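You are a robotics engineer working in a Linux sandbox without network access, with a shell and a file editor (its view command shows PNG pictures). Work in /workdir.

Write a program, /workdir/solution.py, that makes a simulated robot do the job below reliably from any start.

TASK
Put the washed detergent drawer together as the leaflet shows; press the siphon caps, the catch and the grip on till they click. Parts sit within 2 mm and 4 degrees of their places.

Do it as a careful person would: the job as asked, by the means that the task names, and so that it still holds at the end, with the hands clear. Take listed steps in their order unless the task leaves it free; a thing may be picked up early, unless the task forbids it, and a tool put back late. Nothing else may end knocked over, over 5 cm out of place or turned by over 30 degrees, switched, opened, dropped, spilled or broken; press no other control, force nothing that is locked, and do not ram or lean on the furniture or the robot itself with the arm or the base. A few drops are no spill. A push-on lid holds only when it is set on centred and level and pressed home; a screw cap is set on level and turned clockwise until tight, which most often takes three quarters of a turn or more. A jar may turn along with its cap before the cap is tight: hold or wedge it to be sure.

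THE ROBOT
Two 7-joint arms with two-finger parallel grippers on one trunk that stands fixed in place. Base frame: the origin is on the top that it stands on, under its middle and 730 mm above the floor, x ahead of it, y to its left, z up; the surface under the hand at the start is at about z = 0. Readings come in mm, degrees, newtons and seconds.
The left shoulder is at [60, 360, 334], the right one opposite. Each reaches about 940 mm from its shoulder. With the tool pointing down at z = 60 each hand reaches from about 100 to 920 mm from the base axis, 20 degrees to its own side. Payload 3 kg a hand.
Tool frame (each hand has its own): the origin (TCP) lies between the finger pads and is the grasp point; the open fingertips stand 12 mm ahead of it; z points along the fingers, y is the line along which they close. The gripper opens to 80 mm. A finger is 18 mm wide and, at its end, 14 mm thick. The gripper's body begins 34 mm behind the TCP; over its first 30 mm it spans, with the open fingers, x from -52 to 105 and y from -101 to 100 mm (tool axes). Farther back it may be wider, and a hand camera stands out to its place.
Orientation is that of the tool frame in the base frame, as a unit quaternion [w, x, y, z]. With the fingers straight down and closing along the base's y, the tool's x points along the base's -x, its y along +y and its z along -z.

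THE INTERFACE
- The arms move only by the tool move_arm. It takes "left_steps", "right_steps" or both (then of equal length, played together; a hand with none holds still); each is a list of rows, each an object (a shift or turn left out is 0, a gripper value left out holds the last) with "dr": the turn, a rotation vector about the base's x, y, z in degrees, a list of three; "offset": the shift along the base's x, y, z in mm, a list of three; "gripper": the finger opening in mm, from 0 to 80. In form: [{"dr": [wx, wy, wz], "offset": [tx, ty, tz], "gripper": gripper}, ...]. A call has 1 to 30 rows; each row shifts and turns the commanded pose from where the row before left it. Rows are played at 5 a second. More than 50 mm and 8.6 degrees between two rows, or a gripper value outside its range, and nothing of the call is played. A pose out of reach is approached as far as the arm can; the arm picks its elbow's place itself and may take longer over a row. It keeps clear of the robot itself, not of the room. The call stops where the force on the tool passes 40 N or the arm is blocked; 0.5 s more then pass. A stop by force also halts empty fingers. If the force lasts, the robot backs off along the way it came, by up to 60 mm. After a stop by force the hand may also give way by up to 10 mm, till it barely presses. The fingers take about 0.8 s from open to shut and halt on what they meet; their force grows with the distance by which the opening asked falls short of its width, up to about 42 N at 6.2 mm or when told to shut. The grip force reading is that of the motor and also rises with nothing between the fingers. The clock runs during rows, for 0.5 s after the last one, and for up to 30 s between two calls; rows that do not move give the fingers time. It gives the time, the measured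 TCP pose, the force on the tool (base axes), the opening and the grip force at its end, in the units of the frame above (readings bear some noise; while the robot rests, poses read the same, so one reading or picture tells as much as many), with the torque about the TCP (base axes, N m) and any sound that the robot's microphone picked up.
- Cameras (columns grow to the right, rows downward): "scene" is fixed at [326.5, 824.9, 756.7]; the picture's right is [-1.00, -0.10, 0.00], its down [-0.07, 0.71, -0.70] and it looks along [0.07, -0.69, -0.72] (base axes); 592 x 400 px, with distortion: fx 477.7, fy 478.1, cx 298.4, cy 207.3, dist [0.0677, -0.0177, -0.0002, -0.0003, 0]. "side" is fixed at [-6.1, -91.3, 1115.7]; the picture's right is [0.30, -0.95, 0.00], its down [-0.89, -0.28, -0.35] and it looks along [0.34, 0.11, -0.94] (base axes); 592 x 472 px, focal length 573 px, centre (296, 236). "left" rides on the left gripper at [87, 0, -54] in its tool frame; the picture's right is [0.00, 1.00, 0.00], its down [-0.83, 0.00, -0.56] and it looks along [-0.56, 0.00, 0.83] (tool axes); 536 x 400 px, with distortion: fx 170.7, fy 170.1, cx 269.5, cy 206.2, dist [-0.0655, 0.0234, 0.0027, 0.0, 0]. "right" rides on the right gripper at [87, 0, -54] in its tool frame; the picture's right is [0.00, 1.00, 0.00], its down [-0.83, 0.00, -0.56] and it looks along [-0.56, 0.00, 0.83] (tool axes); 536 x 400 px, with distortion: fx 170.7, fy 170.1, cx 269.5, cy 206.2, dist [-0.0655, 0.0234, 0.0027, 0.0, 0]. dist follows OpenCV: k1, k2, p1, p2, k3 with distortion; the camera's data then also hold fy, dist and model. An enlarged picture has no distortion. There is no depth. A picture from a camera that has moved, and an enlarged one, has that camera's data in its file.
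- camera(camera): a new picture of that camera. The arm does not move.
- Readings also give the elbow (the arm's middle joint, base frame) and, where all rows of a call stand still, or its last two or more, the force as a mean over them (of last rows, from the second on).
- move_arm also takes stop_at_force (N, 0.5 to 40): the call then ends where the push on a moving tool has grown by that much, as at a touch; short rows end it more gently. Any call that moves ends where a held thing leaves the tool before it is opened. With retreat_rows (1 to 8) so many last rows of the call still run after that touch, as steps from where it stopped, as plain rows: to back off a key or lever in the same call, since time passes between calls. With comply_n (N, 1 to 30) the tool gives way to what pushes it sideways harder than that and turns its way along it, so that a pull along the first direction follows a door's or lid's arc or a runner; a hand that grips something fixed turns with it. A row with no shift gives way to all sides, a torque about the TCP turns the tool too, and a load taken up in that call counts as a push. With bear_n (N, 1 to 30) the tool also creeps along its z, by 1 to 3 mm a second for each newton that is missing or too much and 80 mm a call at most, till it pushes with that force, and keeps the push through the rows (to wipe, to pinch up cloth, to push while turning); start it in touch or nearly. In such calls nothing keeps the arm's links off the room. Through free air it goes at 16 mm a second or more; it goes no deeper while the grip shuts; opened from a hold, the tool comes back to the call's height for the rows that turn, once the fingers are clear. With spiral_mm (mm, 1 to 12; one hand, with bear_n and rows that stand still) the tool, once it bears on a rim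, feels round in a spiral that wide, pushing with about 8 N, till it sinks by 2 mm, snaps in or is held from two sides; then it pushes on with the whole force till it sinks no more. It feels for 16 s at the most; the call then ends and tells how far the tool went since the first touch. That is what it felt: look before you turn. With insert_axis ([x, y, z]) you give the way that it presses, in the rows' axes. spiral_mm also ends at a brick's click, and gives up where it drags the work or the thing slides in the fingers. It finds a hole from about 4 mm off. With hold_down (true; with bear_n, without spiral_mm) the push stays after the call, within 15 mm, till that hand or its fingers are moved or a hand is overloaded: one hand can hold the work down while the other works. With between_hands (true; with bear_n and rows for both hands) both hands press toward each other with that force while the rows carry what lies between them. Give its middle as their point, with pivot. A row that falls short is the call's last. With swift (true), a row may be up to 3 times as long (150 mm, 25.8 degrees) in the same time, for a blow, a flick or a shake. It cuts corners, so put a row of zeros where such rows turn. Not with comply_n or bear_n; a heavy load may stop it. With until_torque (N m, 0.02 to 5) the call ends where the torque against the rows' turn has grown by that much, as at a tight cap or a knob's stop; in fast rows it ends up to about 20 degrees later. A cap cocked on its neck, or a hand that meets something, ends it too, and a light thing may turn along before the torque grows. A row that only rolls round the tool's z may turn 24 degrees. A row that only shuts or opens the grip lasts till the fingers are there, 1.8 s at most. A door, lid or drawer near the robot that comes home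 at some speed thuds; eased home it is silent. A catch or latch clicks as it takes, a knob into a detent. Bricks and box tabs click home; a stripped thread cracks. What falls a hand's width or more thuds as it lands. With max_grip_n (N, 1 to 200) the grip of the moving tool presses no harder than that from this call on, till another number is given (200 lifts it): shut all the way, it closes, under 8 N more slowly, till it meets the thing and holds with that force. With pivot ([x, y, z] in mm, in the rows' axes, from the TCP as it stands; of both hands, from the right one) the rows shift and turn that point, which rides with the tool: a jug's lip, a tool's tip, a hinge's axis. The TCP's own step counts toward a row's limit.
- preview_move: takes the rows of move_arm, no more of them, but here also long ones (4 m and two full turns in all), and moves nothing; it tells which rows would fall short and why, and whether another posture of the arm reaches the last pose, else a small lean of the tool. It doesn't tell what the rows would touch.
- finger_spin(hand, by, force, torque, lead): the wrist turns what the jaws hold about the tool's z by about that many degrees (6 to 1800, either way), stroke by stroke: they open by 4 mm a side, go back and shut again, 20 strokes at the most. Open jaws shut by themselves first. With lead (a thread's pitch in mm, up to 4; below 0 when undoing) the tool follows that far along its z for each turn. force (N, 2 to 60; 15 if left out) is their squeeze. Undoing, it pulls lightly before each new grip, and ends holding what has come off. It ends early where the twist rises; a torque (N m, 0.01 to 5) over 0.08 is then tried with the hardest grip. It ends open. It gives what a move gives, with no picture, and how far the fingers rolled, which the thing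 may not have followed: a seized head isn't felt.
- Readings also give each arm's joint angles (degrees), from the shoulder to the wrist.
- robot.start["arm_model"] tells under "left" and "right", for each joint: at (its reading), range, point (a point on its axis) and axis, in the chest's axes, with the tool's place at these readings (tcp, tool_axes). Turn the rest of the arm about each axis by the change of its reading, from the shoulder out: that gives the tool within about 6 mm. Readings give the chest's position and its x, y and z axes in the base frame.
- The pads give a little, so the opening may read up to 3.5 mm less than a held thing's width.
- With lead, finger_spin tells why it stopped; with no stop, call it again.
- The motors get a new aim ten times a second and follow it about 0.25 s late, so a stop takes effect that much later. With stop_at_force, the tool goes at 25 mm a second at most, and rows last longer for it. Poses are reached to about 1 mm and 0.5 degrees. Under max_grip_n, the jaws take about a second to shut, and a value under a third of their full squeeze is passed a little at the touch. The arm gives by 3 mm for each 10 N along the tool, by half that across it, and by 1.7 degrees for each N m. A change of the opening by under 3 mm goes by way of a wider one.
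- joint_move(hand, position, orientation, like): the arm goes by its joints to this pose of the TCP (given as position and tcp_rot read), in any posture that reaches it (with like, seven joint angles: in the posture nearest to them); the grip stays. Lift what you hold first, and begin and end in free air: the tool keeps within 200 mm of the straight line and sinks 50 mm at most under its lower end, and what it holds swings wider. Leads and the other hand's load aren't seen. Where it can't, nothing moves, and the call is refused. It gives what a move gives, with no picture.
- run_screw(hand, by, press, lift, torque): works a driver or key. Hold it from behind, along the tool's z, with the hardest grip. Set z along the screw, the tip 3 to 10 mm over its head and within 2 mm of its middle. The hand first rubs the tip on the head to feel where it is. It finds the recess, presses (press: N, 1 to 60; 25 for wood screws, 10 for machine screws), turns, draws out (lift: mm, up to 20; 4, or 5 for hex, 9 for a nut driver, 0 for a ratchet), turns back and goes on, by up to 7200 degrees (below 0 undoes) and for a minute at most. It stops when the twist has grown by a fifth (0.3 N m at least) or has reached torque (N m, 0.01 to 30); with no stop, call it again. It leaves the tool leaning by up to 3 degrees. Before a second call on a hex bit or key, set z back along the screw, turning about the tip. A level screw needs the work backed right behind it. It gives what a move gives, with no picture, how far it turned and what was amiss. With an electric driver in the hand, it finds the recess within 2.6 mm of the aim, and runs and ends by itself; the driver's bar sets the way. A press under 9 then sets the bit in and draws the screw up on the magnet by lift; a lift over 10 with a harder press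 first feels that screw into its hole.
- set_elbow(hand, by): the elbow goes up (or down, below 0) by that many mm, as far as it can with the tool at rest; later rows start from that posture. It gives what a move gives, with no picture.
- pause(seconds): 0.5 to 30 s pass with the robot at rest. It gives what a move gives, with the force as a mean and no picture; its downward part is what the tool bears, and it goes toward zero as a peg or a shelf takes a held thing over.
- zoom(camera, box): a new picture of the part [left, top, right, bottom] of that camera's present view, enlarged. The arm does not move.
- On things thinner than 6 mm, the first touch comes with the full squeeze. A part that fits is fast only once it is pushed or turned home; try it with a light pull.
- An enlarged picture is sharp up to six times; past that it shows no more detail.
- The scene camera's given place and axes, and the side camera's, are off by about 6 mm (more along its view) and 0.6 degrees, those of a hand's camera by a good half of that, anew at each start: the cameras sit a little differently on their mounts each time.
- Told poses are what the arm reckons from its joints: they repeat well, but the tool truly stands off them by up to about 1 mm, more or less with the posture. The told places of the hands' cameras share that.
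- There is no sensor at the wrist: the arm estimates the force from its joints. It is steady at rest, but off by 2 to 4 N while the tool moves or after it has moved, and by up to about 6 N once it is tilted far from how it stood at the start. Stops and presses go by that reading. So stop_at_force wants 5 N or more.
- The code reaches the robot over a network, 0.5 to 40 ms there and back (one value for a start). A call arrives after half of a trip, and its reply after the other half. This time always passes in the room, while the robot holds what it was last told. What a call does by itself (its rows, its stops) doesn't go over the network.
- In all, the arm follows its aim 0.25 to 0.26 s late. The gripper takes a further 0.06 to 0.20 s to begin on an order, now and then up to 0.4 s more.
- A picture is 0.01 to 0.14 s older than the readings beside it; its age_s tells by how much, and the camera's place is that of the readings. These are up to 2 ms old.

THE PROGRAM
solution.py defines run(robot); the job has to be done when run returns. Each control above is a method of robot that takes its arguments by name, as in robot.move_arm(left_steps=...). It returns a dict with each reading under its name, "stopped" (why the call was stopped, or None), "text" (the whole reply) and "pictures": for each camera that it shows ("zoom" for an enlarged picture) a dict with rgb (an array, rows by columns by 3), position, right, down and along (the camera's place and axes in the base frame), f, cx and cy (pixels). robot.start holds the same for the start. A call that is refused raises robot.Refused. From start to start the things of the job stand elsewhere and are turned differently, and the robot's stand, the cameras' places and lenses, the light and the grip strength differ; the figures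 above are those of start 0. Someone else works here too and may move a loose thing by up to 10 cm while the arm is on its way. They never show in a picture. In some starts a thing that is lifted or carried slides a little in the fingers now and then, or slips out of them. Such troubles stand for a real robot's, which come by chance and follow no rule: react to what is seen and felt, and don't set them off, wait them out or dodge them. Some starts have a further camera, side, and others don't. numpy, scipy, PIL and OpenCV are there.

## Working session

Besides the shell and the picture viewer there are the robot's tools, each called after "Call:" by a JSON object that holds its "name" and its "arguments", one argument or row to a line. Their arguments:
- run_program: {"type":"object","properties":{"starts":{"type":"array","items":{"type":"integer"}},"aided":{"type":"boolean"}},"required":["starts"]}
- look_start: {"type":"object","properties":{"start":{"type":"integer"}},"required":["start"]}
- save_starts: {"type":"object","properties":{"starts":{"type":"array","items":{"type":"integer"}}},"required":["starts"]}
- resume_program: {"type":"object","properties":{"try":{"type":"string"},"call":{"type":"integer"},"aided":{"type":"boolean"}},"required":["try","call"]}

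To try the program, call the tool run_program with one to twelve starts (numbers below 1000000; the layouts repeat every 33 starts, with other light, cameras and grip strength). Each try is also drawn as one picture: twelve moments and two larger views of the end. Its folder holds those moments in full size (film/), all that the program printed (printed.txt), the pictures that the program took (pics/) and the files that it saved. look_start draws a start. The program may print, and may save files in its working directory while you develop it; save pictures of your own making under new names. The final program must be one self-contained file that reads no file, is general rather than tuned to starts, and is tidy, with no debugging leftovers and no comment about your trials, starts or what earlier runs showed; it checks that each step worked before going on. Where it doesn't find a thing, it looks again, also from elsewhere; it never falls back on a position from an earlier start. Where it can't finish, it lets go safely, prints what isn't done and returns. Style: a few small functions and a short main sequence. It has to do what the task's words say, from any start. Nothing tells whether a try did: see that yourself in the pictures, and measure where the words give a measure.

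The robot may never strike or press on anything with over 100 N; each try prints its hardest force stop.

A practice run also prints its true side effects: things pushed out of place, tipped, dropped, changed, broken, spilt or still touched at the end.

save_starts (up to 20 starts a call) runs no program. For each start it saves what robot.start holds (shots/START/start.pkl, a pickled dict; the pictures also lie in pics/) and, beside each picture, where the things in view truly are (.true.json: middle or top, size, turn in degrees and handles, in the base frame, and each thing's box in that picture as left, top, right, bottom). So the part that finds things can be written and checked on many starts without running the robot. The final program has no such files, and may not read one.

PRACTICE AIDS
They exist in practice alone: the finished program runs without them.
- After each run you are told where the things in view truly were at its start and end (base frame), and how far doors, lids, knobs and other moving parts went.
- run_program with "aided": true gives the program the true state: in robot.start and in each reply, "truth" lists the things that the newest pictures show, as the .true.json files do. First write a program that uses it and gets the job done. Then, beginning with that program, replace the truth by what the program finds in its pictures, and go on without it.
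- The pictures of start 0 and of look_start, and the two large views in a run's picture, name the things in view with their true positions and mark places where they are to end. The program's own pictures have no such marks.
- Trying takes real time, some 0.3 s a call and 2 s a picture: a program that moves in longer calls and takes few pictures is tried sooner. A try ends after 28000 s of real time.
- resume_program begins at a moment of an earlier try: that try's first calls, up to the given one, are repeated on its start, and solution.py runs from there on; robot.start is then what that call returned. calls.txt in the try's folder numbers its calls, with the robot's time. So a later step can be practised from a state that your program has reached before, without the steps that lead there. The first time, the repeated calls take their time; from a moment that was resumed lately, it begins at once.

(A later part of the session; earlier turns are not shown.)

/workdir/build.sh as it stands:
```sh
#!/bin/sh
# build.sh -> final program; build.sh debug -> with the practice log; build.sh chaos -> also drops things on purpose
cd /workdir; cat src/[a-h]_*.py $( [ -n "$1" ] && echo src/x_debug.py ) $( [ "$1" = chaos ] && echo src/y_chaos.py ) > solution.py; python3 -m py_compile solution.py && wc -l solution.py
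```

```bash
cd /workdir; sed -n 1330,1799p solution.py
```

```text
    """The ways to let a held thing go on the table, upright ones first: the pose that it comes to rest in,
    the pose nearest to that which the hand allows, and how likely it is to topple instead (surely at 1)."""
    shape, hand, found = grasp.thing.shape, PALM + finger_blocks(grasp.opening(RELEASE_SLACK)), {}
    for lean in range(-90, 91, 5):
        pose = shape.lowered(DOWN @ turn(Y, lean) @ shift(*-carry(grasp.pose, shape.middle)) @ grasp.pose)
        rest = shape.laid(pose)
        tip, size = norm(step_between(pose, rest)[3:]), np.ptp(carry(rest, shape.corners), axis=0)
        if gap(placed(pose @ inv(grasp.pose)[None], hand), TABLE) > 0.6:
            wobble = (tip + 4) / min(35, np.degrees(np.arctan2(size[:2].min(), size[Z])))
            found.setdefault(shape.imprint(rest), []).append((rest, pose, wobble))
    return sorted((min(ways, key=itemgetter(2)) for ways in found.values()), key=lambda way: tilt_of(way[0]))


def via_table(bench, thing, onward=(), steady=True):
    """A planner to set a held thing down, where it can be taken again for one of the onward planners."""
    spots = np.array([shift(*spot) @ turn(Z, yaw) for spot in free_spots(bench, thing) for yaw in range(0, 360, 45)])
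    leads_on = cache(lambda arm, grasp: any(planner(arm, grasp)[1] for planner in onward))
    good_spots = {}

    def spots_for(giver, rest):
        near = norm((spots - giver.shoulder)[:, :2, 3], axis=1) < 700
        roomy = spots[near & (room_along(bench, thing, spots @ rest) > 20)]
        if not onward or not len(roomy):
            return roomy
        options = product(handy(bench, grasps(thing), roomy[0] @ rest, WIDE_SLACK), bench.arms)
        takers = list(islice(((arm, grasp) for (_, grasp), arm in options if leads_on(arm, grasp)), 10))
        return (spot for spot in roomy
                if any(handy(bench, [grasp], spot @ rest, WIDE_SLACK) and reach_to_pick(arm, grasp, spot @ rest)[0] < 6
                       for arm, grasp in takers))

    def plans(arm, grasp):
        for rest, pose, wobble in (way for way in landings(grasp) if way[2] < 0.7 or not steady):
            if (key := (arm, thing.shape.imprint(rest))) not in good_spots:
                good_spots[key] = list(islice(spots_for(arm, rest), 16))
            for spot in good_spots[key]:
                cost, joints = reach_to_put(arm, grasp, spot @ pose)
                yield cost + 15 * wobble + tilt_of(rest) / 10, partial(set_down, arm, joints, spot @ pose)
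    return lambda arm, grasp: cheapest(plans(arm, grasp), 3)


def via_other_hand(bench, thing):
    """A planner to pass a held thing to the other hand, in a grasp that suits its seat."""
    takers = cache(lambda: list(seating_grasps(bench, thing)))
    places = [shift(*(place + (400, 0, 0)) / 2 + height * UP)
              for place in free_spots(bench, thing)[:2] for height in (180, 260)]
    spins = np.tile(np.eye(4), (3000, 1, 1))
    spins[:, :3, :3] = Rotation.random(len(spins), 0).as_matrix()
    poses = spins @ shift(*-thing.shape.middle)

    def hand(grasp, slack_=None):
        wrist = [ball(0, 0, -132, 47), ball(0, 0, -187, 48)]
        return placed(inv(grasp.pose)[None], wrist + PALM + finger_blocks(grasp.opening(slack_)))

    def meetings(arm, given, taken):
        obstacles = bench.obstacles(thing)
        outward = (poses @ (inv(given.pose) - inv(taken.pose)))[:, Y, Z] * arm.shoulder[Y, 3]
        for place, pose in product(places, poses[np.argsort(outward)[:20:4]]):
            tool, other = place @ pose @ inv(given.pose), place @ pose @ inv(taken.pose)
            cost, joints = arm.reach([tool, tool @ shift(z=-HOVER)], obstacles, given.opening(RELEASE_SLACK))
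            if cost < np.inf and gap(placed(place @ pose[None], thing.shape.blocks), obstacles) > 25:
                more, theirs = arm.other.reach([other @ shift(z=-HOVER), other],
                                               np.vstack([obstacles, arm.outline(joints)]), taken.opening())
                yield cost + more + taken.unsteadiness, partial(hand_over, arm, joints, taken, theirs)

    def plans(arm, given):
        for taker, taken in takers():
            if taker is not arm and gap(hand(taken), hand(given, RELEASE_SLACK)) > 12:
                yield cheapest(meetings(arm, given, taken), 3)
    return lambda arm, grasp: cheapest(plans(arm, grasp), 2)


def pick_cost(bench, thing, limit=np.inf):
    """About what it costs to pick the thing up where it lies, if it is under the limit."""
    pose = bench.poses[thing]
    options = product(handy(bench, grasps(thing), pose), bench.arms)
    costs = (cost + reach_to_pick(arm, grasp, pose)[0] for (cost, grasp), arm in options if cost < limit)
    return next((cost for cost in costs if cost < limit), np.inf)


def within_reach(bench, thing):
    return pick_cost(bench, thing) < np.inf


def room_along(bench, thing, path, *but):
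    """How much room a thing has around it at each of these poses on the table."""
    return gap(placed(path, thing.shape.blocks), bench.surroundings(thing, *but))


def via_sweep(bench, thing):
    """A planner to use a held part as a rake, for a thing that lies where no hand gets at it."""
    pose, corners, sweeps = bench.poses[thing], bench.corners(thing), []
    for far, yaw in [] if within_reach(bench, thing) else product((100, 60), range(0, 360, 15)):
        frame = shift(*corners.mean(0)[:2]) @ turn(Z, yaw)
        path = np.array([shift(*frame[:3, X] * distance) for distance in range(0, far + 1, 10)])
        with bench.supposing():
            bench.note(thing, path[-1] @ pose)
            if room_along(bench, thing, path[1:] @ pose).min() > 3 and (cost := pick_cost(bench, thing, 9)) < 9:
                sweeps.append((cost, frame @ shift(carry(inv(frame), corners)[:, X].min() - 6), path))

    def plans(arm, grasp):
        for (later, behind, path), spin, side in product(sorted(sweeps, key=COST), turn(Z, (0, 90, 180, 270)), SIDES):
            front, half, _ = carry(spin, grasp.thing.shape.bounds).max(0)
            start = behind @ shift(-front, side * (half - 12), 2) @ spin
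            if half > front and grasp.tries < 2 and room_along(bench, grasp.thing, path @ start, thing).min() > 8:
                cost, joints = reach_to_put(arm, grasp, start)
                yield cost + later, partial(sweep, arm, joints, start, path[-1], thing)
    return lambda arm, grasp: cheapest(plans(arm, grasp), 6)


def planners(bench, thing):
    """The ways on for a thing once it is held, plainest first."""
    plain = [via_seat, via_table(bench, thing, [via_seat]), via_other_hand(bench, thing)]
    return plain + [via_table(bench, thing, plain)]


def anywhere(bench, thing):
    """The ways to put a held thing aside."""
    return [via_table(bench, thing, [via_seat]), via_table(bench, thing), via_table(bench, thing, steady=False)]


def plan_pick(bench, thing, onward, limit=np.inf, tight=False):
    """Plans to pick a thing up, at a cost under the limit, so that one of the onward planners can go on with it."""
    pose = bench.poses[thing]
    options = [replace(grasp, slack=TIGHT_SLACK) if tight else grasp for grasp in grasps(thing)]
    options = list(product(handy(bench, options, pose), bench.arms))
    reach = cache(lambda arm, grasp: reach_to_pick(arm, grasp, pose))

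    def plans(planner):
        for (awkwardness, grasp), arm in options:
            cost, joints = reach(arm, grasp)
            if cost < limit:
                yield awkwardness + cost + planner(arm, grasp)[0], partial(pick, arm, joints, grasp)

    for planner in onward if any(reach(arm, grasp)[0] < limit for (_, grasp), arm in options) else []:
        if action := cheapest(plans(planner), 24 if planner is via_seat else 6)[1]:
            return action


def plan_clearing(bench, thing):
    """Plans to pick up another part that stands in the way of this one."""
    loose = [(norm((bench.poses[part] - bench.poses[thing])[:2, 3]), part) for part in bench.loose_parts()]
    for other in (part for distance, part in sorted(loose, key=COST) if distance < 300 and part is not thing):
        with bench.supposing():
            del bench.poses[other]
            helps = plan_pick(bench, thing, planners(bench, thing))
        if helps:
            locate(bench, other)
            if action := plan_pick(bench, other, anywhere(bench, other)[:2]):
                return action


def plan_raking(bench, thing):
    """Plans to pick up a long part with which this one can be swept into reach."""
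    rakes = [part for part in (COVER, PANEL, GRIP) if part not in bench.fitted + [thing]]
    planner = via_sweep(bench, thing)
    for rake in (part for part in rakes if plan_pick(bench, part, [planner])):
        locate(bench, rake)
        return plan_pick(bench, rake, [planner])


def plan_drag(bench, suits):
    """Plans the least shift of the drawer body after which the test suits holds."""
    pose, middle = bench.poses[BODY], shift(*BODY.shape.middle)
    steps = {(*(turn(Z, way)[:2, X] * far).round(), 0, 0, 0, spin)
             for way, far, spin in product(range(0, 360, 30), (0, 20, 40, 80, 120), (0, -12, 12, -24, 24))}
    for step in sorted(steps, key=norm):
        path = np.array([nudged(pose @ middle, part) @ inv(middle) for part in np.linspace(0, step, 5)])
        room = room_along(bench, BODY, path, *bench.fitted).clip(None, 6)
        with bench.supposing():
            bench.note(BODY, path[-1])
            if room.min() < room[0] or not suits():
                continue

        def plan(arm, grasp):
            first, last = path[[0, -1]] @ inv(grasp.pose)
            cost, joints = arm.reach([shift(z=HOVER) @ first, first, shift(z=HOVER) @ last, last],
                                     bench.obstacles(BODY, *bench.fitted), 20)
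            return cost + grasp.unsteadiness, partial(drag_body, arm, joints, grasp, last @ inv(first))

        upright = [grasp for _, grasp in handy(bench, grasps(BODY), pose) if tilt_of(grasp.pose) > 160
                   and gap(placed(pose @ inv(grasp.pose)[None], PALM + finger_blocks(20)), bench.assembly()) > 2]
        if action := cheapest((plan(arm, grasp) for grasp in upright for arm in bench.arms), 12)[1]:
            return action


def can_seat(bench, things, limit=np.inf):
    return all(any(seating_grasps(bench, thing, limit)) for thing in things)


# ---------------------------------------------------------------- handling the things

def approach(arm, goal, distances, back=UP):
    """Goes to a pose by stages, each of which makes up for the lag of the one before."""
    with arm.attempt(goal):
        for distance in distances:
            stage = shift(*back * distance) @ goal
            arm.check(arm.slide(stage, 5, stop_at_force=12), stage, 3)


def grab(arm, joints, grasp):
    """Takes a last look at the thing from this posture, and closes the fingers on it."""
    bench, thing = arm.bench, grasp.thing
    arm.go(joints)
    guess = bench.poses[thing]
    views, reaches = [arm.picture(bench.corners(thing))], (8, 3, 1.5, 1)
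    pose, match = (fit(thing, guess, views, bench.things(thing), (2, 2, 2, 1, 1, 1), reaches) if arm.other.load
                   else fit_at_rest(bench, thing, guess, views, reaches))
    if match < FAIR_MATCH:
        raise Failed(f'the {thing.name} is not where it was')
    bench.note(thing, pose)
    goal = pose @ inv(grasp.pose)
    arm.open(grasp.opening())
    try:
        approach(arm, goal, (30, 12, 0), -goal[:3, Z])
        arm.open(0)
        if not max(1, grasp.width - 4) < arm.opening < grasp.width + 2.5:
            arm.mishaps.append(goal)
            raise Failed(f'the fingers missed the {thing.name}')
    except Failed:
        release(arm, -goal[:3, Z], grasp.opening())
        raise
    arm.load = replace(grasp)


def release(arm, back=UP, width=None):
    """Lets go, and draws the hand back."""
    arm.load = None
    arm.open(width or arm.opening + RELEASE_SLACK)
    arm.play(arm.rows(shift(*HOVER * back) @ arm.tool, 15) + [{'gripper': 80}])


def is_fast(arm):
    """Tries by a light pull whether the hand holds something that is fast on the drawer body: then that comes along."""
    bench, start = arm.bench, arm.tool
    if gap(placed(bench.poses[arm.held][None], arm.held.shape.blocks), bench.assembly()) > 5:
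        return False
    spot = inv(bench.poses[BODY]) @ bench.poses[arm.held]
    arm.slide(shift(z=10) @ start, 2, stop_at_force=12)
    body, match = fit(BODY, shift(z=4) @ bench.poses[BODY], [arm.picture(bench.corners(BODY))], bench.things(BODY),
                      (3, 3, 6, 3, 3, 1), (14, 6, 2.5, 1.5))
    fast = match > GOOD_MATCH and (body @ spot - spot)[Z, 3] > 4
    if fast:
        arm.slide(start, 2, stop_at_force=12)
    return fast


def pick(arm, joints, grasp):
    bench, thing = arm.bench, grasp.thing
    grab(arm, joints, grasp)
    if not is_fast(arm):
        arm.slide(shift(z=lift_height(bench, thing, bench.poses[thing]) + 25) @ arm.tool, 10)
        return
    release(arm)
    if norm((bench.poses[thing] - bench.poses[BODY] @ thing.seat)[:3, 3]) > 10:
        raise Failed(f'the {thing.name} does not come away from the drawer body')
    bench.count_as_fitted(thing)


def set_down(arm, joints, pose):
    arm.go(joints)
    arm.slide(shift(z=-4) @ pose @ inv(arm.load.pose), 2, stop_at_force=6)
    release(arm)


def sweep(arm, joints, start, move, thing):
    bench = arm.bench
    arm.go(joints)
    arm.load.tries += 1
    arm.load.pose = inv(arm.tool) @ fit_in_hand(arm, [arm.picture(bench.corners(arm.held))])[0]
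    try:
        approach(arm, start @ inv(arm.load.pose), (20, 8, 0))
        arm.slide(move @ arm.tool, 4, stop_at_force=10)
        bench.note(thing, move @ bench.poses[thing])
    finally:
        arm.slide(shift(z=HOVER) @ arm.tool, 10)


def fit_in_hand(arm, views):
    """The pose of the held thing, which may have slid or turned between the fingers, and how well it matches."""
    results, expected = [], arm.tool @ arm.load.pose
    for sag, pivot in ((0, 0), (10, 0), (0, -8), (0, 8), (18, 0), (0, -18), (0, 18)):
        guess = shift(z=-sag) @ arm.tool @ turn(Y, pivot) @ arm.load.pose
        results.append(fit(arm.held, guess, views, arm.bench.things(arm.held), (3, 2, 5, 0.7, 3, 0.7),
                           (14, 6, 2.5, 1.5, 1), arm.tool))
        if results[-1][1] > SURE_MATCH:
            break
    return max(results, key=lambda result: result[1] - 0.004 * norm(step_between(expected, result[0])))


def hand_over(arm, joints, grasp, other_joints):
    bench, thing, views = arm.bench, arm.held, []
    arm.go(joints)
    arm.load.tries += 1
    while len(views) < 2:
        views.append(look_at(bench.corners(thing), [arm.other], views))
    bench.note(thing, fit_in_hand(arm, views)[0])
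    grab(arm.other, other_joints, grasp)
    release(arm, -arm.tool[:3, Z])


def drag_body(arm, joints, grasp, move):
    try:
        grab(arm, joints, grasp)
        arm.slide(move @ arm.tool, 4, stop_at_force=20)
        release(arm)
    finally:
        locate(arm.bench, BODY)


def see_body(arm):
    """The drawer body's pose as this hand's camera sees it from where it is."""
    bench = arm.bench
    view = arm.picture(bench.corners(BODY))
    pose, match = fit_at_rest(bench, BODY, bench.poses[BODY], [view], (10, 4, 2, 1.5))
    if match < GOOD_MATCH:
        locate(bench, BODY)
        raise Failed('the drawer body is not where it was')
    bench.note(BODY, pose)
    return pose


def aim(arm, seat):
    """Measures the held thing and the drawer body together; gives the tool pose that has the thing in its seat."""
    bench, grasp, thing = arm.bench, arm.load, arm.held
    views, bodies = [arm.picture(bench.corners(thing))], []
    edge_on = thing.plate or thing is PANEL         # as the holding hand's own camera sees it
    unsure = edge_on or fit_in_hand(arm, views)[1] < GOOD_MATCH
    for _ in range(min(2, unsure + grasp.tries - 1)):
        with suppress(NoWay):
            views.append(look_at(bench.corners(thing), [arm.other], views))
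            bodies.append(see_body(arm.other))
    arm.other.go(arm.REST)
    body = see_body(arm)
    for view, seen in zip(views[1:], bodies):
        view.tool = body @ inv(seen) @ view.tool
    held, match = fit_in_hand(arm, views)
    if match < FAIR_MATCH:
        raise Failed(f'the {thing.name} is not held as it should be')
    grasp.pose = inv(views[0].tool) @ held
    return body @ seat @ inv(grasp.pose)


def feel_around(arm, radius):
    """Bears down lightly while the held thing circles and twists a little, so that it finds its way in."""
    across = 1.5 if arm.held.plate else radius      # a plate must not get past the ribs of its slots
    phase = np.linspace(0, 1, 30)
    loops = np.minimum(phase / 0.9, (1 - phase) / 0.1) * [radius * np.cos(20 * phase), across * np.sin(20 * phase)]
    path = np.vstack([arm.bench.poses[arm.held][:2, :2] @ loops, across / 3 * np.sin(10 * np.pi * phase)])
    rows = [{'offset': [x, y, 0], 'dr': [0, 0, twist]} for x, y, twist in np.diff(path).T.tolist()]
    arm.play(rows, bear_n=6, insert_axis=[0, 0, -1])


def press_home(arm, home, depth):
    """Lowers the held thing into a seat of this depth, till the tool is at its home pose or the thing clicks."""
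    bench, thing = arm.bench, arm.held

    def left():
        return (arm.tool - home)[Z, 3]

    near = max(depth / 7, 4.5) if thing.clicks else depth / 9
    for radius in (0, 2, 3, 4):
        if radius:
            feel_around(arm, radius)
        arm.slide(shift(z=-left() - 6) @ arm.tool, 2, stop_at_force=8)
        if left() < near and bench.clicks < 1:
            arm.slide(shift(z=-16) @ arm.tool, 1, stop_at_force=35 if thing.clicks else 14)
        if bench.clicks > 0 if thing.clicks else left() < near:
            return
    raise Failed(f'the {thing.name} did not go home')


def looks_seated(bench, thing):
    views, corners = [], thing.shape.bounds
    for _ in range(4):
        with suppress(Failed):
            views.append(look_at(bench.corners(thing), bench.arms, views))
            see_body(views[-1].arm)
            seat = bench.poses[thing]
            pose, match = fit(thing, seat, views[-1:], bench.things(thing), (0.5, 0.5, 3, 1, 1, 0.5), (6, 2.5, 1.5))
            if match > GOOD_MATCH and abs(carry(pose, corners) - carry(seat, corners)).max() < 2:
                return True
    return False


def insert(arm, joints, seat):
    bench, thing = arm.bench, arm.held
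    arm.go(joints)
    arm.load.tries += 1
    home, depth = aim(arm, seat), lift_height(bench, thing, bench.poses[BODY] @ seat)
    try:
        approach(arm, home, depth + np.array([13, 4, -3]))
        press_home(arm, home, depth)
    except Failed:
        if not any(is_fast(arm) for _ in range(7)):     # a part that sticks is let go, so that it can right itself
            arm.slide(shift(z=depth + 25 - (arm.tool - home)[Z, 3]) @ arm.tool, 5)
            raise
    release(arm)
    bench.count_as_fitted(thing)
    if not (bench.clicks > 0 if thing.clicks else looks_seated(bench, thing)):
        bench.fitted.remove(thing)
        raise Failed(f'the {thing.name} does not sit right')


def next_move(bench, thing):
    """What to do next to get the thing into its seat."""
    for arm in bench.arms:
        if arm.load:
            onward = planners(bench, thing) if arm.held is thing else [via_sweep(bench, thing)]
            for planner in chain(onward, anywhere(bench, arm.held)):
                if action := planner(arm, arm.load)[1]:
                    return action
            raise Failed(f'there is no place for the {arm.held.name}')
    if not can_seat(bench, [thing], 9):
        for parts in (STEPS[STEPS.index(thing):], [thing]):
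            if action := plan_drag(bench, partial(can_seat, bench, parts, 7)):
                return action
    locate(bench, thing)
    onward = planners(bench, thing)
    action = (plan_pick(bench, thing, onward[:-1], limit=12)
              or plan_pick(bench, thing, onward)
              or plan_clearing(bench, thing)
              or plan_pick(bench, thing, onward, tight=True)
              or plan_raking(bench, thing)
              or within_reach(bench, thing) and plan_drag(bench, lambda: plan_pick(bench, thing, [via_seat]))
              or plan_pick(bench, thing, anywhere(bench, thing), tight=True)
              or plan_drag(bench, lambda: within_reach(bench, thing)))
    if not action:
        raise Failed(f'no hand gets at the {thing.name} or its seat')
    return action


def assemble(bench, thing):
    bench.clicks, troubles = 0, [f'the {thing.name} could not be brought to its seat']
    for _ in range(25):
        if thing in bench.fitted:
            return
        try:
            next_move(bench, thing)()
        except Failed as why:
            troubles.append(str(why))
            if troubles.count(str(why)) > 5:
                break
            if isinstance(why, Blocked):
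                look_again(bench, thing)
    raise Failed(troubles[-1])


def withdraw(bench):
    """Sets down what is still held, and takes the hands away."""
    for arm in bench.arms:
        with suppress(Failed):
            if arm.load and (action := via_table(bench, arm.held, steady=False)(arm, arm.load)[1]):
                action()
        with suppress(Failed):
            if arm.load:
                set_down(arm, arm.joints, arm.held.shape.lowered(bench.poses[arm.held]))
    for arm in bench.arms:
        with suppress(Failed):
            arm.go(arm.REST)


def run(robot):
    bench = Bench(robot)
    try:
        take_stock(bench)
        for thing in STEPS:
            assemble(bench, thing)
    except (Failed, robot.Refused) as why:
        print(f'Stopped: {why}. Not fitted:', ', '.join(thing.name for thing in STEPS if thing not in bench.fitted))
    withdraw(bench)
```

```bash
cd /workdir; ./build.sh debug
python3 -c "print([(s,s%33) for s in (40321,77777,123456,250001,314159,500500,654321,777001,888888,999999)])"
```

```text
1867 solution.py
[(40321, 28), (77777, 29), (123456, 3), (250001, 26), (314159, 32), (500500, 22), (654321, 30), (777001, 16), (888888, 0), (999999, 0)]
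```

Call:
{"name": "run_program", "arguments": {
  "starts": [1077,1079,40321,77777,123456,250001,314159,500500,654321,777001,888888,999999]
}}

```text
start 1077: the program ran to its end; ended at 850 s after 408 calls; force stops 0; side effects: none; picture: runs/024_start1077/film.png
truly, at the start (base frame, mm): detergent drawer body middle [156.0, 108.0, 28.0], turned -97.0 degrees; long divider middle [306.0, 283.0, 26.0], turned 0.0 degrees; short divider middle [348.0, 425.0, 29.0], turned -90.0 degrees; liquid gate middle [288.0, 425.0, 37.0], turned -90.0 degrees; filling cover middle [446.0, -242.0, 11.0], turned 170.0 degrees; front panel middle [338.0, -112.0, 41.0], turned -86.0 degrees; siphon cap middle [352.0, 103.0, 20.0], turned -137.0 degrees; siphon cap middle [498.0, -111.0, 20.0], turned -99.0 degrees; pull grip middle [201.0, -300.0, 8.0], turned 141.0 degrees; release catch middle [293.0, 51.0, 15.0], turned -101.0 degrees; leaflet middle [577.0, 255.0, 133.0], turned -81.0 degrees
truly, at the end (base frame, mm): detergent drawer body middle [176.0, 108.0, 28.0], turned -86.0 degrees; long divider middle [178.0, 123.0, 30.0], turned -86.0 degrees; short divider middle [211.0, 125.0, 27.0], turned 4.0 degrees; liquid gate middle [146.0, 70.0, 35.0], turned 4.0 degrees; filling cover middle [211.0, 124.0, 62.0], turned -86.0 degrees; front panel middle [166.0, 248.0, 43.0], turned -86.0 degrees; siphon cap middle [208.0, 185.0, 27.0], turned -120.0 degrees; siphon cap middle [217.0, 65.0, 27.0], turned 43.0 degrees; pull grip middle [165.0, 256.0, 84.0], turned -86.0 degrees; release catch middle [186.0, -14.0, 45.0], turned -86.0 degrees
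152 the blue siphon cap is not where it was
real 2124 cpu 384

start 1079: the program ran to its end; ended at 778 s after 390 calls; force stops 0; side effects: none; picture: runs/024_start1079/film.png
truly, at the start (base frame, mm): detergent drawer body middle [208.0, 154.0, 28.0], turned -179.0 degrees; long divider middle [472.0, 419.0, 26.0], turned 95.0 degrees; short divider middle [348.0, 425.0, 29.0], turned -90.0 degrees; liquid gate middle [288.0, 425.0, 37.0], turned -90.0 degrees; filling cover middle [139.0, -180.0, 11.0], turned 102.0 degrees; front panel middle [433.0, 150.0, 41.0], turned -157.0 degrees; siphon cap middle [323.0, -165.0, 20.0], turned -25.0 degrees; siphon cap middle [146.0, 18.0, 20.0], turned -114.0 degrees; pull grip middle [494.0, -132.0, 8.0], turned 112.0 degrees; release catch middle [432.0, -321.0, 15.0], turned 44.0 degrees; leaflet middle [640.0, 224.0, 133.0], turned -95.0 degrees
truly, at the end (base frame, mm): detergent drawer body middle [211.0, 149.0, 28.0], turned -180.0 degrees; long divider middle [225.0, 147.0, 30.0], turned -180.0 degrees; short divider middle [226.0, 113.0, 27.0], turned -90.0 degrees; liquid gate middle [175.0, 182.0, 35.0], turned -89.0 degrees; filling cover middle [225.0, 114.0, 62.0], turned 0.0 degrees; front panel middle [352.0, 150.0, 42.0], turned -180.0 degrees; siphon cap middle [285.0, 112.0, 27.0], turned 34.0 degrees; siphon cap middle [165.0, 112.0, 27.0], turned 139.0 degrees; pull grip middle [360.0, 150.0, 84.0], turned -179.0 degrees; release catch middle [88.0, 148.0, 45.0], turned 180.0 degrees
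260 the filling cover does not sit right
real 1874 cpu 282

start 40321: the program ran to its end; ended at 743 s after 362 calls; force stops 0; side effects: none; picture: runs/024_start40321/film.png
truly, at the start (base frame, mm): detergent drawer body middle [249.0, 74.0, 28.0], turned 157.0 degrees; long divider middle [484.0, 413.0, 7.0], turned -115.0 degrees; short divider middle [348.0, 375.0, 29.0], turned -90.0 degrees; liquid gate middle [288.0, 375.0, 37.0], turned -90.0 degrees; filling cover middle [388.0, -342.0, 11.0], turned -57.0 degrees; front panel middle [549.0, -302.0, 41.0], turned 4.0 degrees; siphon cap middle [131.0, -233.0, 20.0], turned -80.0 degrees; siphon cap middle [454.0, -104.0, 20.0], turned -117.0 degrees; pull grip middle [384.0, -171.0, 8.0], turned 109.0 degrees; release catch middle [265.0, -299.0, 15.0], turned -12.0 degrees; leaflet middle [639.0, 25.0, 133.0], turned -93.0 degrees
truly, at the end (base frame, mm): detergent drawer body middle [248.0, 79.0, 28.0], turned 157.0 degrees; long divider middle [260.0, 71.0, 30.0], turned 157.0 degrees; short divider middle [247.0, 41.0, 27.0], turned -113.0 degrees; liquid gate middle [228.0, 124.0, 35.0], turned -113.0 degrees; filling cover middle [247.0, 42.0, 62.0], turned -23.0 degrees; front panel middle [377.0, 24.0, 43.0], turned 157.0 degrees; siphon cap middle [301.0, 16.0, 27.0], turned 104.0 degrees; siphon cap middle [191.0, 64.0, 27.0], turned -92.0 degrees; pull grip middle [384.0, 21.0, 84.0], turned 157.0 degrees; release catch middle [135.0, 128.0, 45.0], turned 157.0 degrees
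real 1941 cpu 306

start 77777: the program ran to its end; ended at 826 s after 393 calls; force stops 0; side effects: none; picture: runs/024_start77777/film.png
truly, at the start (base frame, mm): detergent drawer body middle [336.0, -69.0, 28.0], turned -89.0 degrees; long divider middle [534.0, 307.0, 26.0], turned -70.0 degrees; short divider middle [348.0, 225.0, 29.0], turned -90.0 degrees; liquid gate middle [288.0, 225.0, 37.0], turned -90.0 degrees; filling cover middle [324.0, -354.0, 11.0], turned -75.0 degrees; front panel middle [588.0, -403.0, 41.0], turned -67.0 degrees; siphon cap middle [470.0, -162.0, 20.0], turned -114.0 degrees; siphon cap middle [165.0, -142.0, 20.0], turned 55.0 degrees; pull grip middle [213.0, -567.0, 8.0], turned -132.0 degrees; release catch middle [418.0, -260.0, 15.0], turned 21.0 degrees; leaflet middle [620.0, -91.0, 133.0], turned -93.0 degrees
truly, at the end (base frame, mm): detergent drawer body middle [338.0, -71.0, 28.0], turned -88.0 degrees; long divider middle [341.0, -57.0, 30.0], turned -88.0 degrees; short divider middle [375.0, -56.0, 27.0], turned -178.0 degrees; liquid gate middle [306.0, -108.0, 35.0], turned -178.0 degrees; filling cover middle [374.0, -56.0, 62.0], turned -88.0 degrees; front panel middle [334.0, 70.0, 42.0], turned -88.0 degrees; siphon cap middle [373.0, 4.0, 27.0], turned -111.0 degrees; siphon cap middle [377.0, -116.0, 27.0], turned 59.0 degrees; pull grip middle [334.0, 78.0, 84.0], turned -89.0 degrees; release catch middle [342.0, -194.0, 45.0], turned -89.0 degrees
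216 the fingers missed the filling cover
real 2036 cpu 321

start 123456: the program ran to its end; ended at 763 s after 391 calls; force stops 0; side effects: none; picture: runs/024_start123456/film.png
truly, at the start (base frame, mm): detergent drawer body middle [357.0, -42.0, 28.0], turned -89.0 degrees; long divider middle [359.0, 374.0, 32.0], turned 174.0 degrees; short divider middle [348.0, 275.0, 29.0], turned -90.0 degrees; liquid gate middle [288.0, 275.0, 37.0], turned -90.0 degrees; filling cover middle [287.0, -561.0, 11.0], turned -120.0 degrees; front panel middle [511.0, -405.0, 41.0], turned -174.0 degrees; siphon cap middle [564.0, -239.0, 20.0], turned -99.0 degrees; siphon cap middle [171.0, -93.0, 20.0], turned -117.0 degrees; pull grip middle [276.0, -287.0, 8.0], turned 155.0 degrees; release catch middle [449.0, -387.0, 15.0], turned -103.0 degrees; leaflet middle [585.0, 25.0, 133.0], turned -97.0 degrees
truly, at the end (base frame, mm): detergent drawer body middle [359.0, -42.0, 28.0], turned -89.0 degrees; long divider middle [362.0, -28.0, 30.0], turned -89.0 degrees; short divider middle [395.0, -27.0, 27.0], turned -179.0 degrees; liquid gate middle [327.0, -79.0, 35.0], turned -179.0 degrees; filling cover middle [395.0, -27.0, 62.0], turned -89.0 degrees; front panel middle [356.0, 99.0, 43.0], turned -89.0 degrees; siphon cap middle [394.0, 33.0, 27.0], turned 41.0 degrees; siphon cap middle [397.0, -87.0, 27.0], turned -116.0 degrees; pull grip middle [356.0, 106.0, 84.0], turned -89.0 degrees; release catch middle [362.0, -165.0, 45.0], turned -89.0 degrees
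63 the long divider slipped out of the fingers
172 the blue siphon cap is not where it was
real 1904 cpu 284

start 250001: the program ran to its end; ended at 851 s after 416 calls; force stops 0; side effects: none; picture: runs/024_start250001/film.png
truly, at the start (base frame, mm): detergent drawer body middle [271.0, 184.0, 28.0], turned 179.0 degrees; long divider middle [379.0, 371.0, 6.0], turned -3.0 degrees; short divider middle [348.0, 525.0, 29.0], turned -90.0 degrees; liquid gate middle [288.0, 525.0, 37.0], turned -90.0 degrees; filling cover middle [309.0, -79.0, 11.0], turned -95.0 degrees; front panel middle [132.0, -84.0, 41.0], turned -172.0 degrees; siphon cap middle [118.0, 71.0, 20.0], turned 55.0 degrees; siphon cap middle [223.0, 18.0, 20.0], turned -38.0 degrees; pull grip middle [471.0, 44.0, 8.0], turned 3.0 degrees; release catch middle [270.0, 72.0, 15.0], turned -174.0 degrees; leaflet middle [664.0, 230.0, 133.0], turned -89.0 degrees
truly, at the end (base frame, mm): detergent drawer body middle [273.0, 184.0, 28.0], turned -168.0 degrees; long divider middle [288.0, 185.0, 30.0], turned -168.0 degrees; short divider middle [295.0, 152.0, 27.0], turned 102.0 degrees; liquid gate middle [232.0, 209.0, 35.0], turned 102.0 degrees; filling cover middle [295.0, 152.0, 62.0], turned 12.0 degrees; front panel middle [411.0, 214.0, 43.0], turned -168.0 degrees; siphon cap middle [354.0, 163.0, 27.0], turned -76.0 degrees; siphon cap middle [236.0, 139.0, 27.0], turned 15.0 degrees; pull grip middle [418.0, 215.0, 84.0], turned -169.0 degrees; release catch middle [153.0, 159.0, 45.0], turned -168.0 degrees
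193 the blue siphon cap is not where it was
real 2076 cpu 351

start 314159: the program ran to its end; ended at 716 s after 363 calls; force stops 0; side effects: none; picture: runs/024_start314159/film.png
truly, at the start (base frame, mm): detergent drawer body middle [368.0, 19.0, 28.0], turned -97.0 degrees; long divider middle [68.0, 130.0, 26.0], turned -30.0 degrees; short divider middle [348.0, 325.0, 29.0], turned -90.0 degrees; liquid gate middle [288.0, 325.0, 37.0], turned -90.0 degrees; filling cover middle [277.0, -265.0, 11.0], turned -177.0 degrees; front panel middle [471.0, -282.0, 41.0], turned 174.0 degrees; siphon cap middle [602.0, -192.0, 20.0], turned -32.0 degrees; siphon cap middle [541.0, -180.0, 20.0], turned 14.0 degrees; pull grip middle [170.0, -132.0, 8.0], turned -147.0 degrees; release catch middle [412.0, -360.0, 15.0], turned 103.0 degrees; leaflet middle [594.0, 140.0, 133.0], turned -86.0 degrees
truly, at the end (base frame, mm): detergent drawer body middle [371.0, 16.0, 28.0], turned -96.0 degrees; long divider middle [375.0, 29.0, 30.0], turned -96.0 degrees; short divider middle [409.0, 26.0, 27.0], turned 174.0 degrees; liquid gate middle [335.0, -16.0, 35.0], turned 174.0 degrees; filling cover middle [408.0, 26.0, 62.0], turned -96.0 degrees; front panel middle [386.0, 156.0, 42.0], turned -96.0 degrees; siphon cap middle [416.0, 86.0, 27.0], turned -6.0 degrees; siphon cap middle [403.0, -34.0, 27.0], turned 111.0 degrees; pull grip middle [387.0, 165.0, 84.0], turned -96.0 degrees; release catch middle [358.0, -106.0, 45.0], turned -96.0 degrees
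294 the front panel slipped out of the fingers
real 1865 cpu 276

start 500500: the program ran to its end; ended at 863 s after 403 calls; force stops 0; side effects: none; picture: runs/024_start500500/film.png
truly, at the start (base frame, mm): detergent drawer body middle [251.0, -21.0, 28.0], turned 61.0 degrees; long divider middle [454.0, 296.0, 8.0], turned 65.0 degrees; short divider middle [348.0, 225.0, 29.0], turned -90.0 degrees; liquid gate middle [288.0, 225.0, 37.0], turned -90.0 degrees; filling cover middle [198.0, -584.0, 11.0], turned -48.0 degrees; front panel middle [344.0, -319.0, 41.0], turned 24.0 degrees; siphon cap middle [270.0, -434.0, 20.0], turned 73.0 degrees; siphon cap middle [459.0, -202.0, 20.0], turned -157.0 degrees; pull grip middle [433.0, -519.0, 8.0], turned -43.0 degrees; release catch middle [538.0, -403.0, 15.0], turned -131.0 degrees; leaflet middle [652.0, -114.0, 133.0], turned -90.0 degrees
truly, at the end (base frame, mm): detergent drawer body middle [238.0, -83.0, 28.0], turned 45.0 degrees; long divider middle [227.0, -91.0, 30.0], turned 45.0 degrees; short divider middle [203.0, -67.0, 27.0], turned -45.0 degrees; liquid gate middle [287.0, -80.0, 35.0], turned -45.0 degrees; filling cover middle [203.0, -68.0, 62.0], turned 45.0 degrees; front panel middle [139.0, -183.0, 42.0], turned 45.0 degrees; siphon cap middle [160.0, -109.0, 27.0], turned -44.0 degrees; siphon cap middle [244.0, -24.0, 27.0], turned -68.0 degrees; pull grip middle [133.0, -189.0, 84.0], turned 45.0 degrees; release catch middle [325.0, 5.0, 45.0], turned 46.0 degrees
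real 2102 cpu 362

start 654321: the program ran to its end; ended at 723 s after 359 calls; force stops 0; side effects: none; picture: runs/024_start654321/film.png
truly, at the start (base frame, mm): detergent drawer body middle [298.0, 266.0, 28.0], turned 166.0 degrees; long divider middle [153.0, 509.0, 26.0], turned 95.0 degrees; short divider middle [348.0, 525.0, 29.0], turned -90.0 degrees; liquid gate middle [288.0, 525.0, 37.0], turned -90.0 degrees; filling cover middle [381.0, 42.0, 11.0], turned 1.0 degrees; front panel middle [366.0, -142.0, 41.0], turned 120.0 degrees; siphon cap middle [205.0, -233.0, 20.0], turned -109.0 degrees; siphon cap middle [663.0, 21.0, 20.0], turned 43.0 degrees; pull grip middle [206.0, 72.0, 8.0], turned 173.0 degrees; release catch middle [221.0, -94.0, 15.0], turned -172.0 degrees; leaflet middle [613.0, 329.0, 133.0], turned -97.0 degrees
truly, at the end (base frame, mm): detergent drawer body middle [312.0, 255.0, 28.0], turned 177.0 degrees; long divider middle [327.0, 251.0, 30.0], turned 177.0 degrees; short divider middle [325.0, 218.0, 27.0], turned 87.0 degrees; liquid gate middle [278.0, 289.0, 35.0], turned -93.0 degrees; filling cover middle [325.0, 218.0, 62.0], turned -3.0 degrees; front panel middle [453.0, 248.0, 43.0], turned 177.0 degrees; siphon cap middle [384.0, 214.0, 27.0], turned -81.0 degrees; siphon cap middle [265.0, 220.0, 27.0], turned 94.0 degrees; pull grip middle [461.0, 248.0, 84.0], turned 177.0 degrees; release catch middle [189.0, 260.0, 45.0], turned 178.0 degrees
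real 1896 cpu 287

start 777001: the program ran to its end; ended at 613 s after 316 calls; force stops 1, the hardest at 40 N; side effects: none; picture: runs/024_start777001/film.png
truly, at the start (base frame, mm): detergent drawer body middle [225.0, 105.0, 28.0], turned -172.0 degrees; long divider middle [382.0, 359.0, 32.0], turned -85.0 degrees; short divider middle [348.0, 325.0, 29.0], turned -90.0 degrees; liquid gate middle [288.0, 325.0, 37.0], turned -90.0 degrees; filling cover middle [345.0, -204.0, 11.0], turned -94.0 degrees; front panel middle [591.0, -335.0, 41.0], turned -90.0 degrees; siphon cap middle [247.0, -108.0, 20.0], turned -148.0 degrees; siphon cap middle [437.0, -237.0, 20.0], turned 74.0 degrees; pull grip middle [542.0, -226.0, 8.0], turned 71.0 degrees; release catch middle [169.0, -236.0, 15.0], turned -88.0 degrees; leaflet middle [579.0, 83.0, 133.0], turned -77.0 degrees
truly, at the end (base frame, mm): detergent drawer body middle [224.0, 104.0, 28.0], turned -172.0 degrees; long divider middle [238.0, 103.0, 30.0], turned -172.0 degrees; short divider middle [243.0, 70.0, 27.0], turned -82.0 degrees; liquid gate middle [183.0, 131.0, 35.0], turned -82.0 degrees; filling cover middle [242.0, 71.0, 62.0], turned 8.0 degrees; front panel middle [364.0, 123.0, 42.0], turned -172.0 degrees; siphon cap middle [302.0, 78.0, 27.0], turned -161.0 degrees; siphon cap middle [184.0, 61.0, 27.0], turned 172.0 degrees; pull grip middle [372.0, 125.0, 84.0], turned -172.0 degrees; release catch middle [102.0, 86.0, 45.0], turned -172.0 degrees
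real 1643 cpu 231

start 888888: the program ran to its end; ended at 612 s after 300 calls; force stops 0; side effects: none; picture: runs/024_start888888/film.png
truly, at the start (base frame, mm): detergent drawer body middle [383.0, 62.0, 28.0], turned -89.0 degrees; long divider middle [494.0, 462.0, 29.0], turned -179.0 degrees; short divider middle [348.0, 425.0, 29.0], turned -90.0 degrees; liquid gate middle [288.0, 425.0, 37.0], turned -90.0 degrees; filling cover middle [355.0, -383.0, 11.0], turned 166.0 degrees; front panel middle [431.0, -176.0, 41.0], turned -163.0 degrees; siphon cap middle [244.0, 159.0, 20.0], turned -28.0 degrees; siphon cap middle [297.0, -155.0, 20.0], turned 95.0 degrees; pull grip middle [293.0, -255.0, 8.0], turned 109.0 degrees; release catch middle [167.0, -171.0, 15.0], turned 69.0 degrees; leaflet middle [602.0, 91.0, 133.0], turned -96.0 degrees
truly, at the end (base frame, mm): detergent drawer body middle [384.0, 60.0, 28.0], turned -90.0 degrees; long divider middle [387.0, 74.0, 30.0], turned -90.0 degrees; short divider middle [420.0, 74.0, 27.0], turned 180.0 degrees; liquid gate middle [351.0, 24.0, 35.0], turned 0.0 degrees; filling cover middle [420.0, 74.0, 62.0], turned 90.0 degrees; front panel middle [384.0, 201.0, 42.0], turned -90.0 degrees; siphon cap middle [421.0, 134.0, 27.0], turned -46.0 degrees; siphon cap middle [421.0, 14.0, 27.0], turned 134.0 degrees; pull grip middle [384.0, 210.0, 84.0], turned -90.0 degrees; release catch middle [384.0, -63.0, 45.0], turned -90.0 degrees
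real 1762 cpu 270

start 999999: the program ran to its end; ended at 1059 s after 503 calls; force stops 0; side effects: none; picture: runs/024_start999999/film.png
truly, at the start (base frame, mm): detergent drawer body middle [383.0, 62.0, 28.0], turned -89.0 degrees; long divider middle [494.0, 462.0, 29.0], turned -179.0 degrees; short divider middle [348.0, 425.0, 29.0], turned -90.0 degrees; liquid gate middle [288.0, 425.0, 37.0], turned -90.0 degrees; filling cover middle [355.0, -383.0, 11.0], turned 166.0 degrees; front panel middle [431.0, -176.0, 41.0], turned -163.0 degrees; siphon cap middle [244.0, 159.0, 20.0], turned -28.0 degrees; siphon cap middle [297.0, -155.0, 20.0], turned 95.0 degrees; pull grip middle [293.0, -255.0, 8.0], turned 109.0 degrees; release catch middle [167.0, -171.0, 15.0], turned 69.0 degrees; leaflet middle [602.0, 91.0, 133.0], turned -96.0 degrees
truly, at the end (base frame, mm): detergent drawer body middle [382.0, 147.0, 28.0], turned -90.0 degrees; long divider middle [384.0, 161.0, 30.0], turned -90.0 degrees; short divider middle [417.0, 160.0, 27.0], turned -179.0 degrees; liquid gate middle [349.0, 110.0, 35.0], turned 0.0 degrees; filling cover middle [417.0, 161.0, 62.0], turned 90.0 degrees; front panel middle [382.0, 288.0, 43.0], turned -90.0 degrees; siphon cap middle [419.0, 221.0, 27.0], turned -33.0 degrees; siphon cap middle [419.0, 101.0, 27.0], turned -129.0 degrees; pull grip middle [382.0, 295.0, 84.0], turned -90.0 degrees; release catch middle [382.0, 24.0, 45.0], turned -89.0 degrees
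292 the filling cover slipped out of the fingers
337 the fingers missed the filling cover
real 2182 cpu 374
```

```bash
cd /workdir; cat lg.sh; grep -h "stopped" runs/024_*/log.txt | grep -v "changed by as much" | cut -c1-330; echo; grep -n "FAILED" runs/024_*/log.txt | cut -c1-200
```

```text
#!/bin/sh
# lg.sh START from to [pattern to drop]
f=$(ls -d /workdir/runs/*_start$1 | tail -1)/log.txt
awk -v a=$2 -v b=$3 '$1>=a && $1<=b' $f | grep -v -E "${4:-XXXX}" | sed -e 's/stopped in row \([0-9]*\) ([a-z]* hand): the force on the tool changed.*/TOUCH r\1/' -e "s/'stop_at_force': /f/" -e 's/  */ /g' -e 's/move_ //' | cut -c1-${5:-190}
  61   143    pick r move_ 5 [ 0.  0. 47.]  -> [380.4, 372.1, 96.4] F [-1.6, 0.5, -1.7] w 0.0 stopped in row 5 (right hand): the held thing left the tool; the commanded pose is now the measured one
 252   496    press_home l move_ 16 [  0.   0. -16.] {'stop_at_force': 35} -> [101.8, 86.4, 50.7] F [1.0, 0.5, -1.4] w 25.8 heard: snap stops so far: 1, the hardest at 40 N stopped in row 4 (left hand): the force on the tool passed its limit at 40 N (the readings are from after the stop); the commanded pose is now the measured o
 290   642    go l joint    -> [372.5, 63.0, 195.8] F [-0.5, 1.7, -1.8] w 0.0 head pan, tilt: [-0.5, 63.1] heard: thud stopped (left hand): the held thing left the tool; the commanded pose is now the measured one

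runs/024_start1077/log.txt:266: 152   310 < FAILED pick right : the blue siphon cap is not where it was
runs/024_start1079/log.txt:440: 260   517 < FAILED insert left : the filling cover does not sit right
runs/024_start123456/log.txt:117:  63   148 < FAILED pick right : the long divider slipped out of the fingers
runs/024_start123456/log.txt:304: 172   339 < FAILED pick right : the blue siphon cap is not where it was
runs/024_start250001/log.txt:315: 193   415 < FAILED pick right : the blue siphon cap is not where it was
runs/024_start314159/log.txt:643: 294   584 < FAILED pick left : the front panel slipped out of the fingers
runs/024_start77777/log.txt:388: 216   433 < FAILED pick left : the fingers missed the filling cover
runs/024_start999999/log.txt:536: 292   645 < FAILED insert left : the filling cover slipped out of the fingers
runs/024_start999999/log.txt:622: 337   736 < FAILED pick left : the fingers missed the filling cover
```

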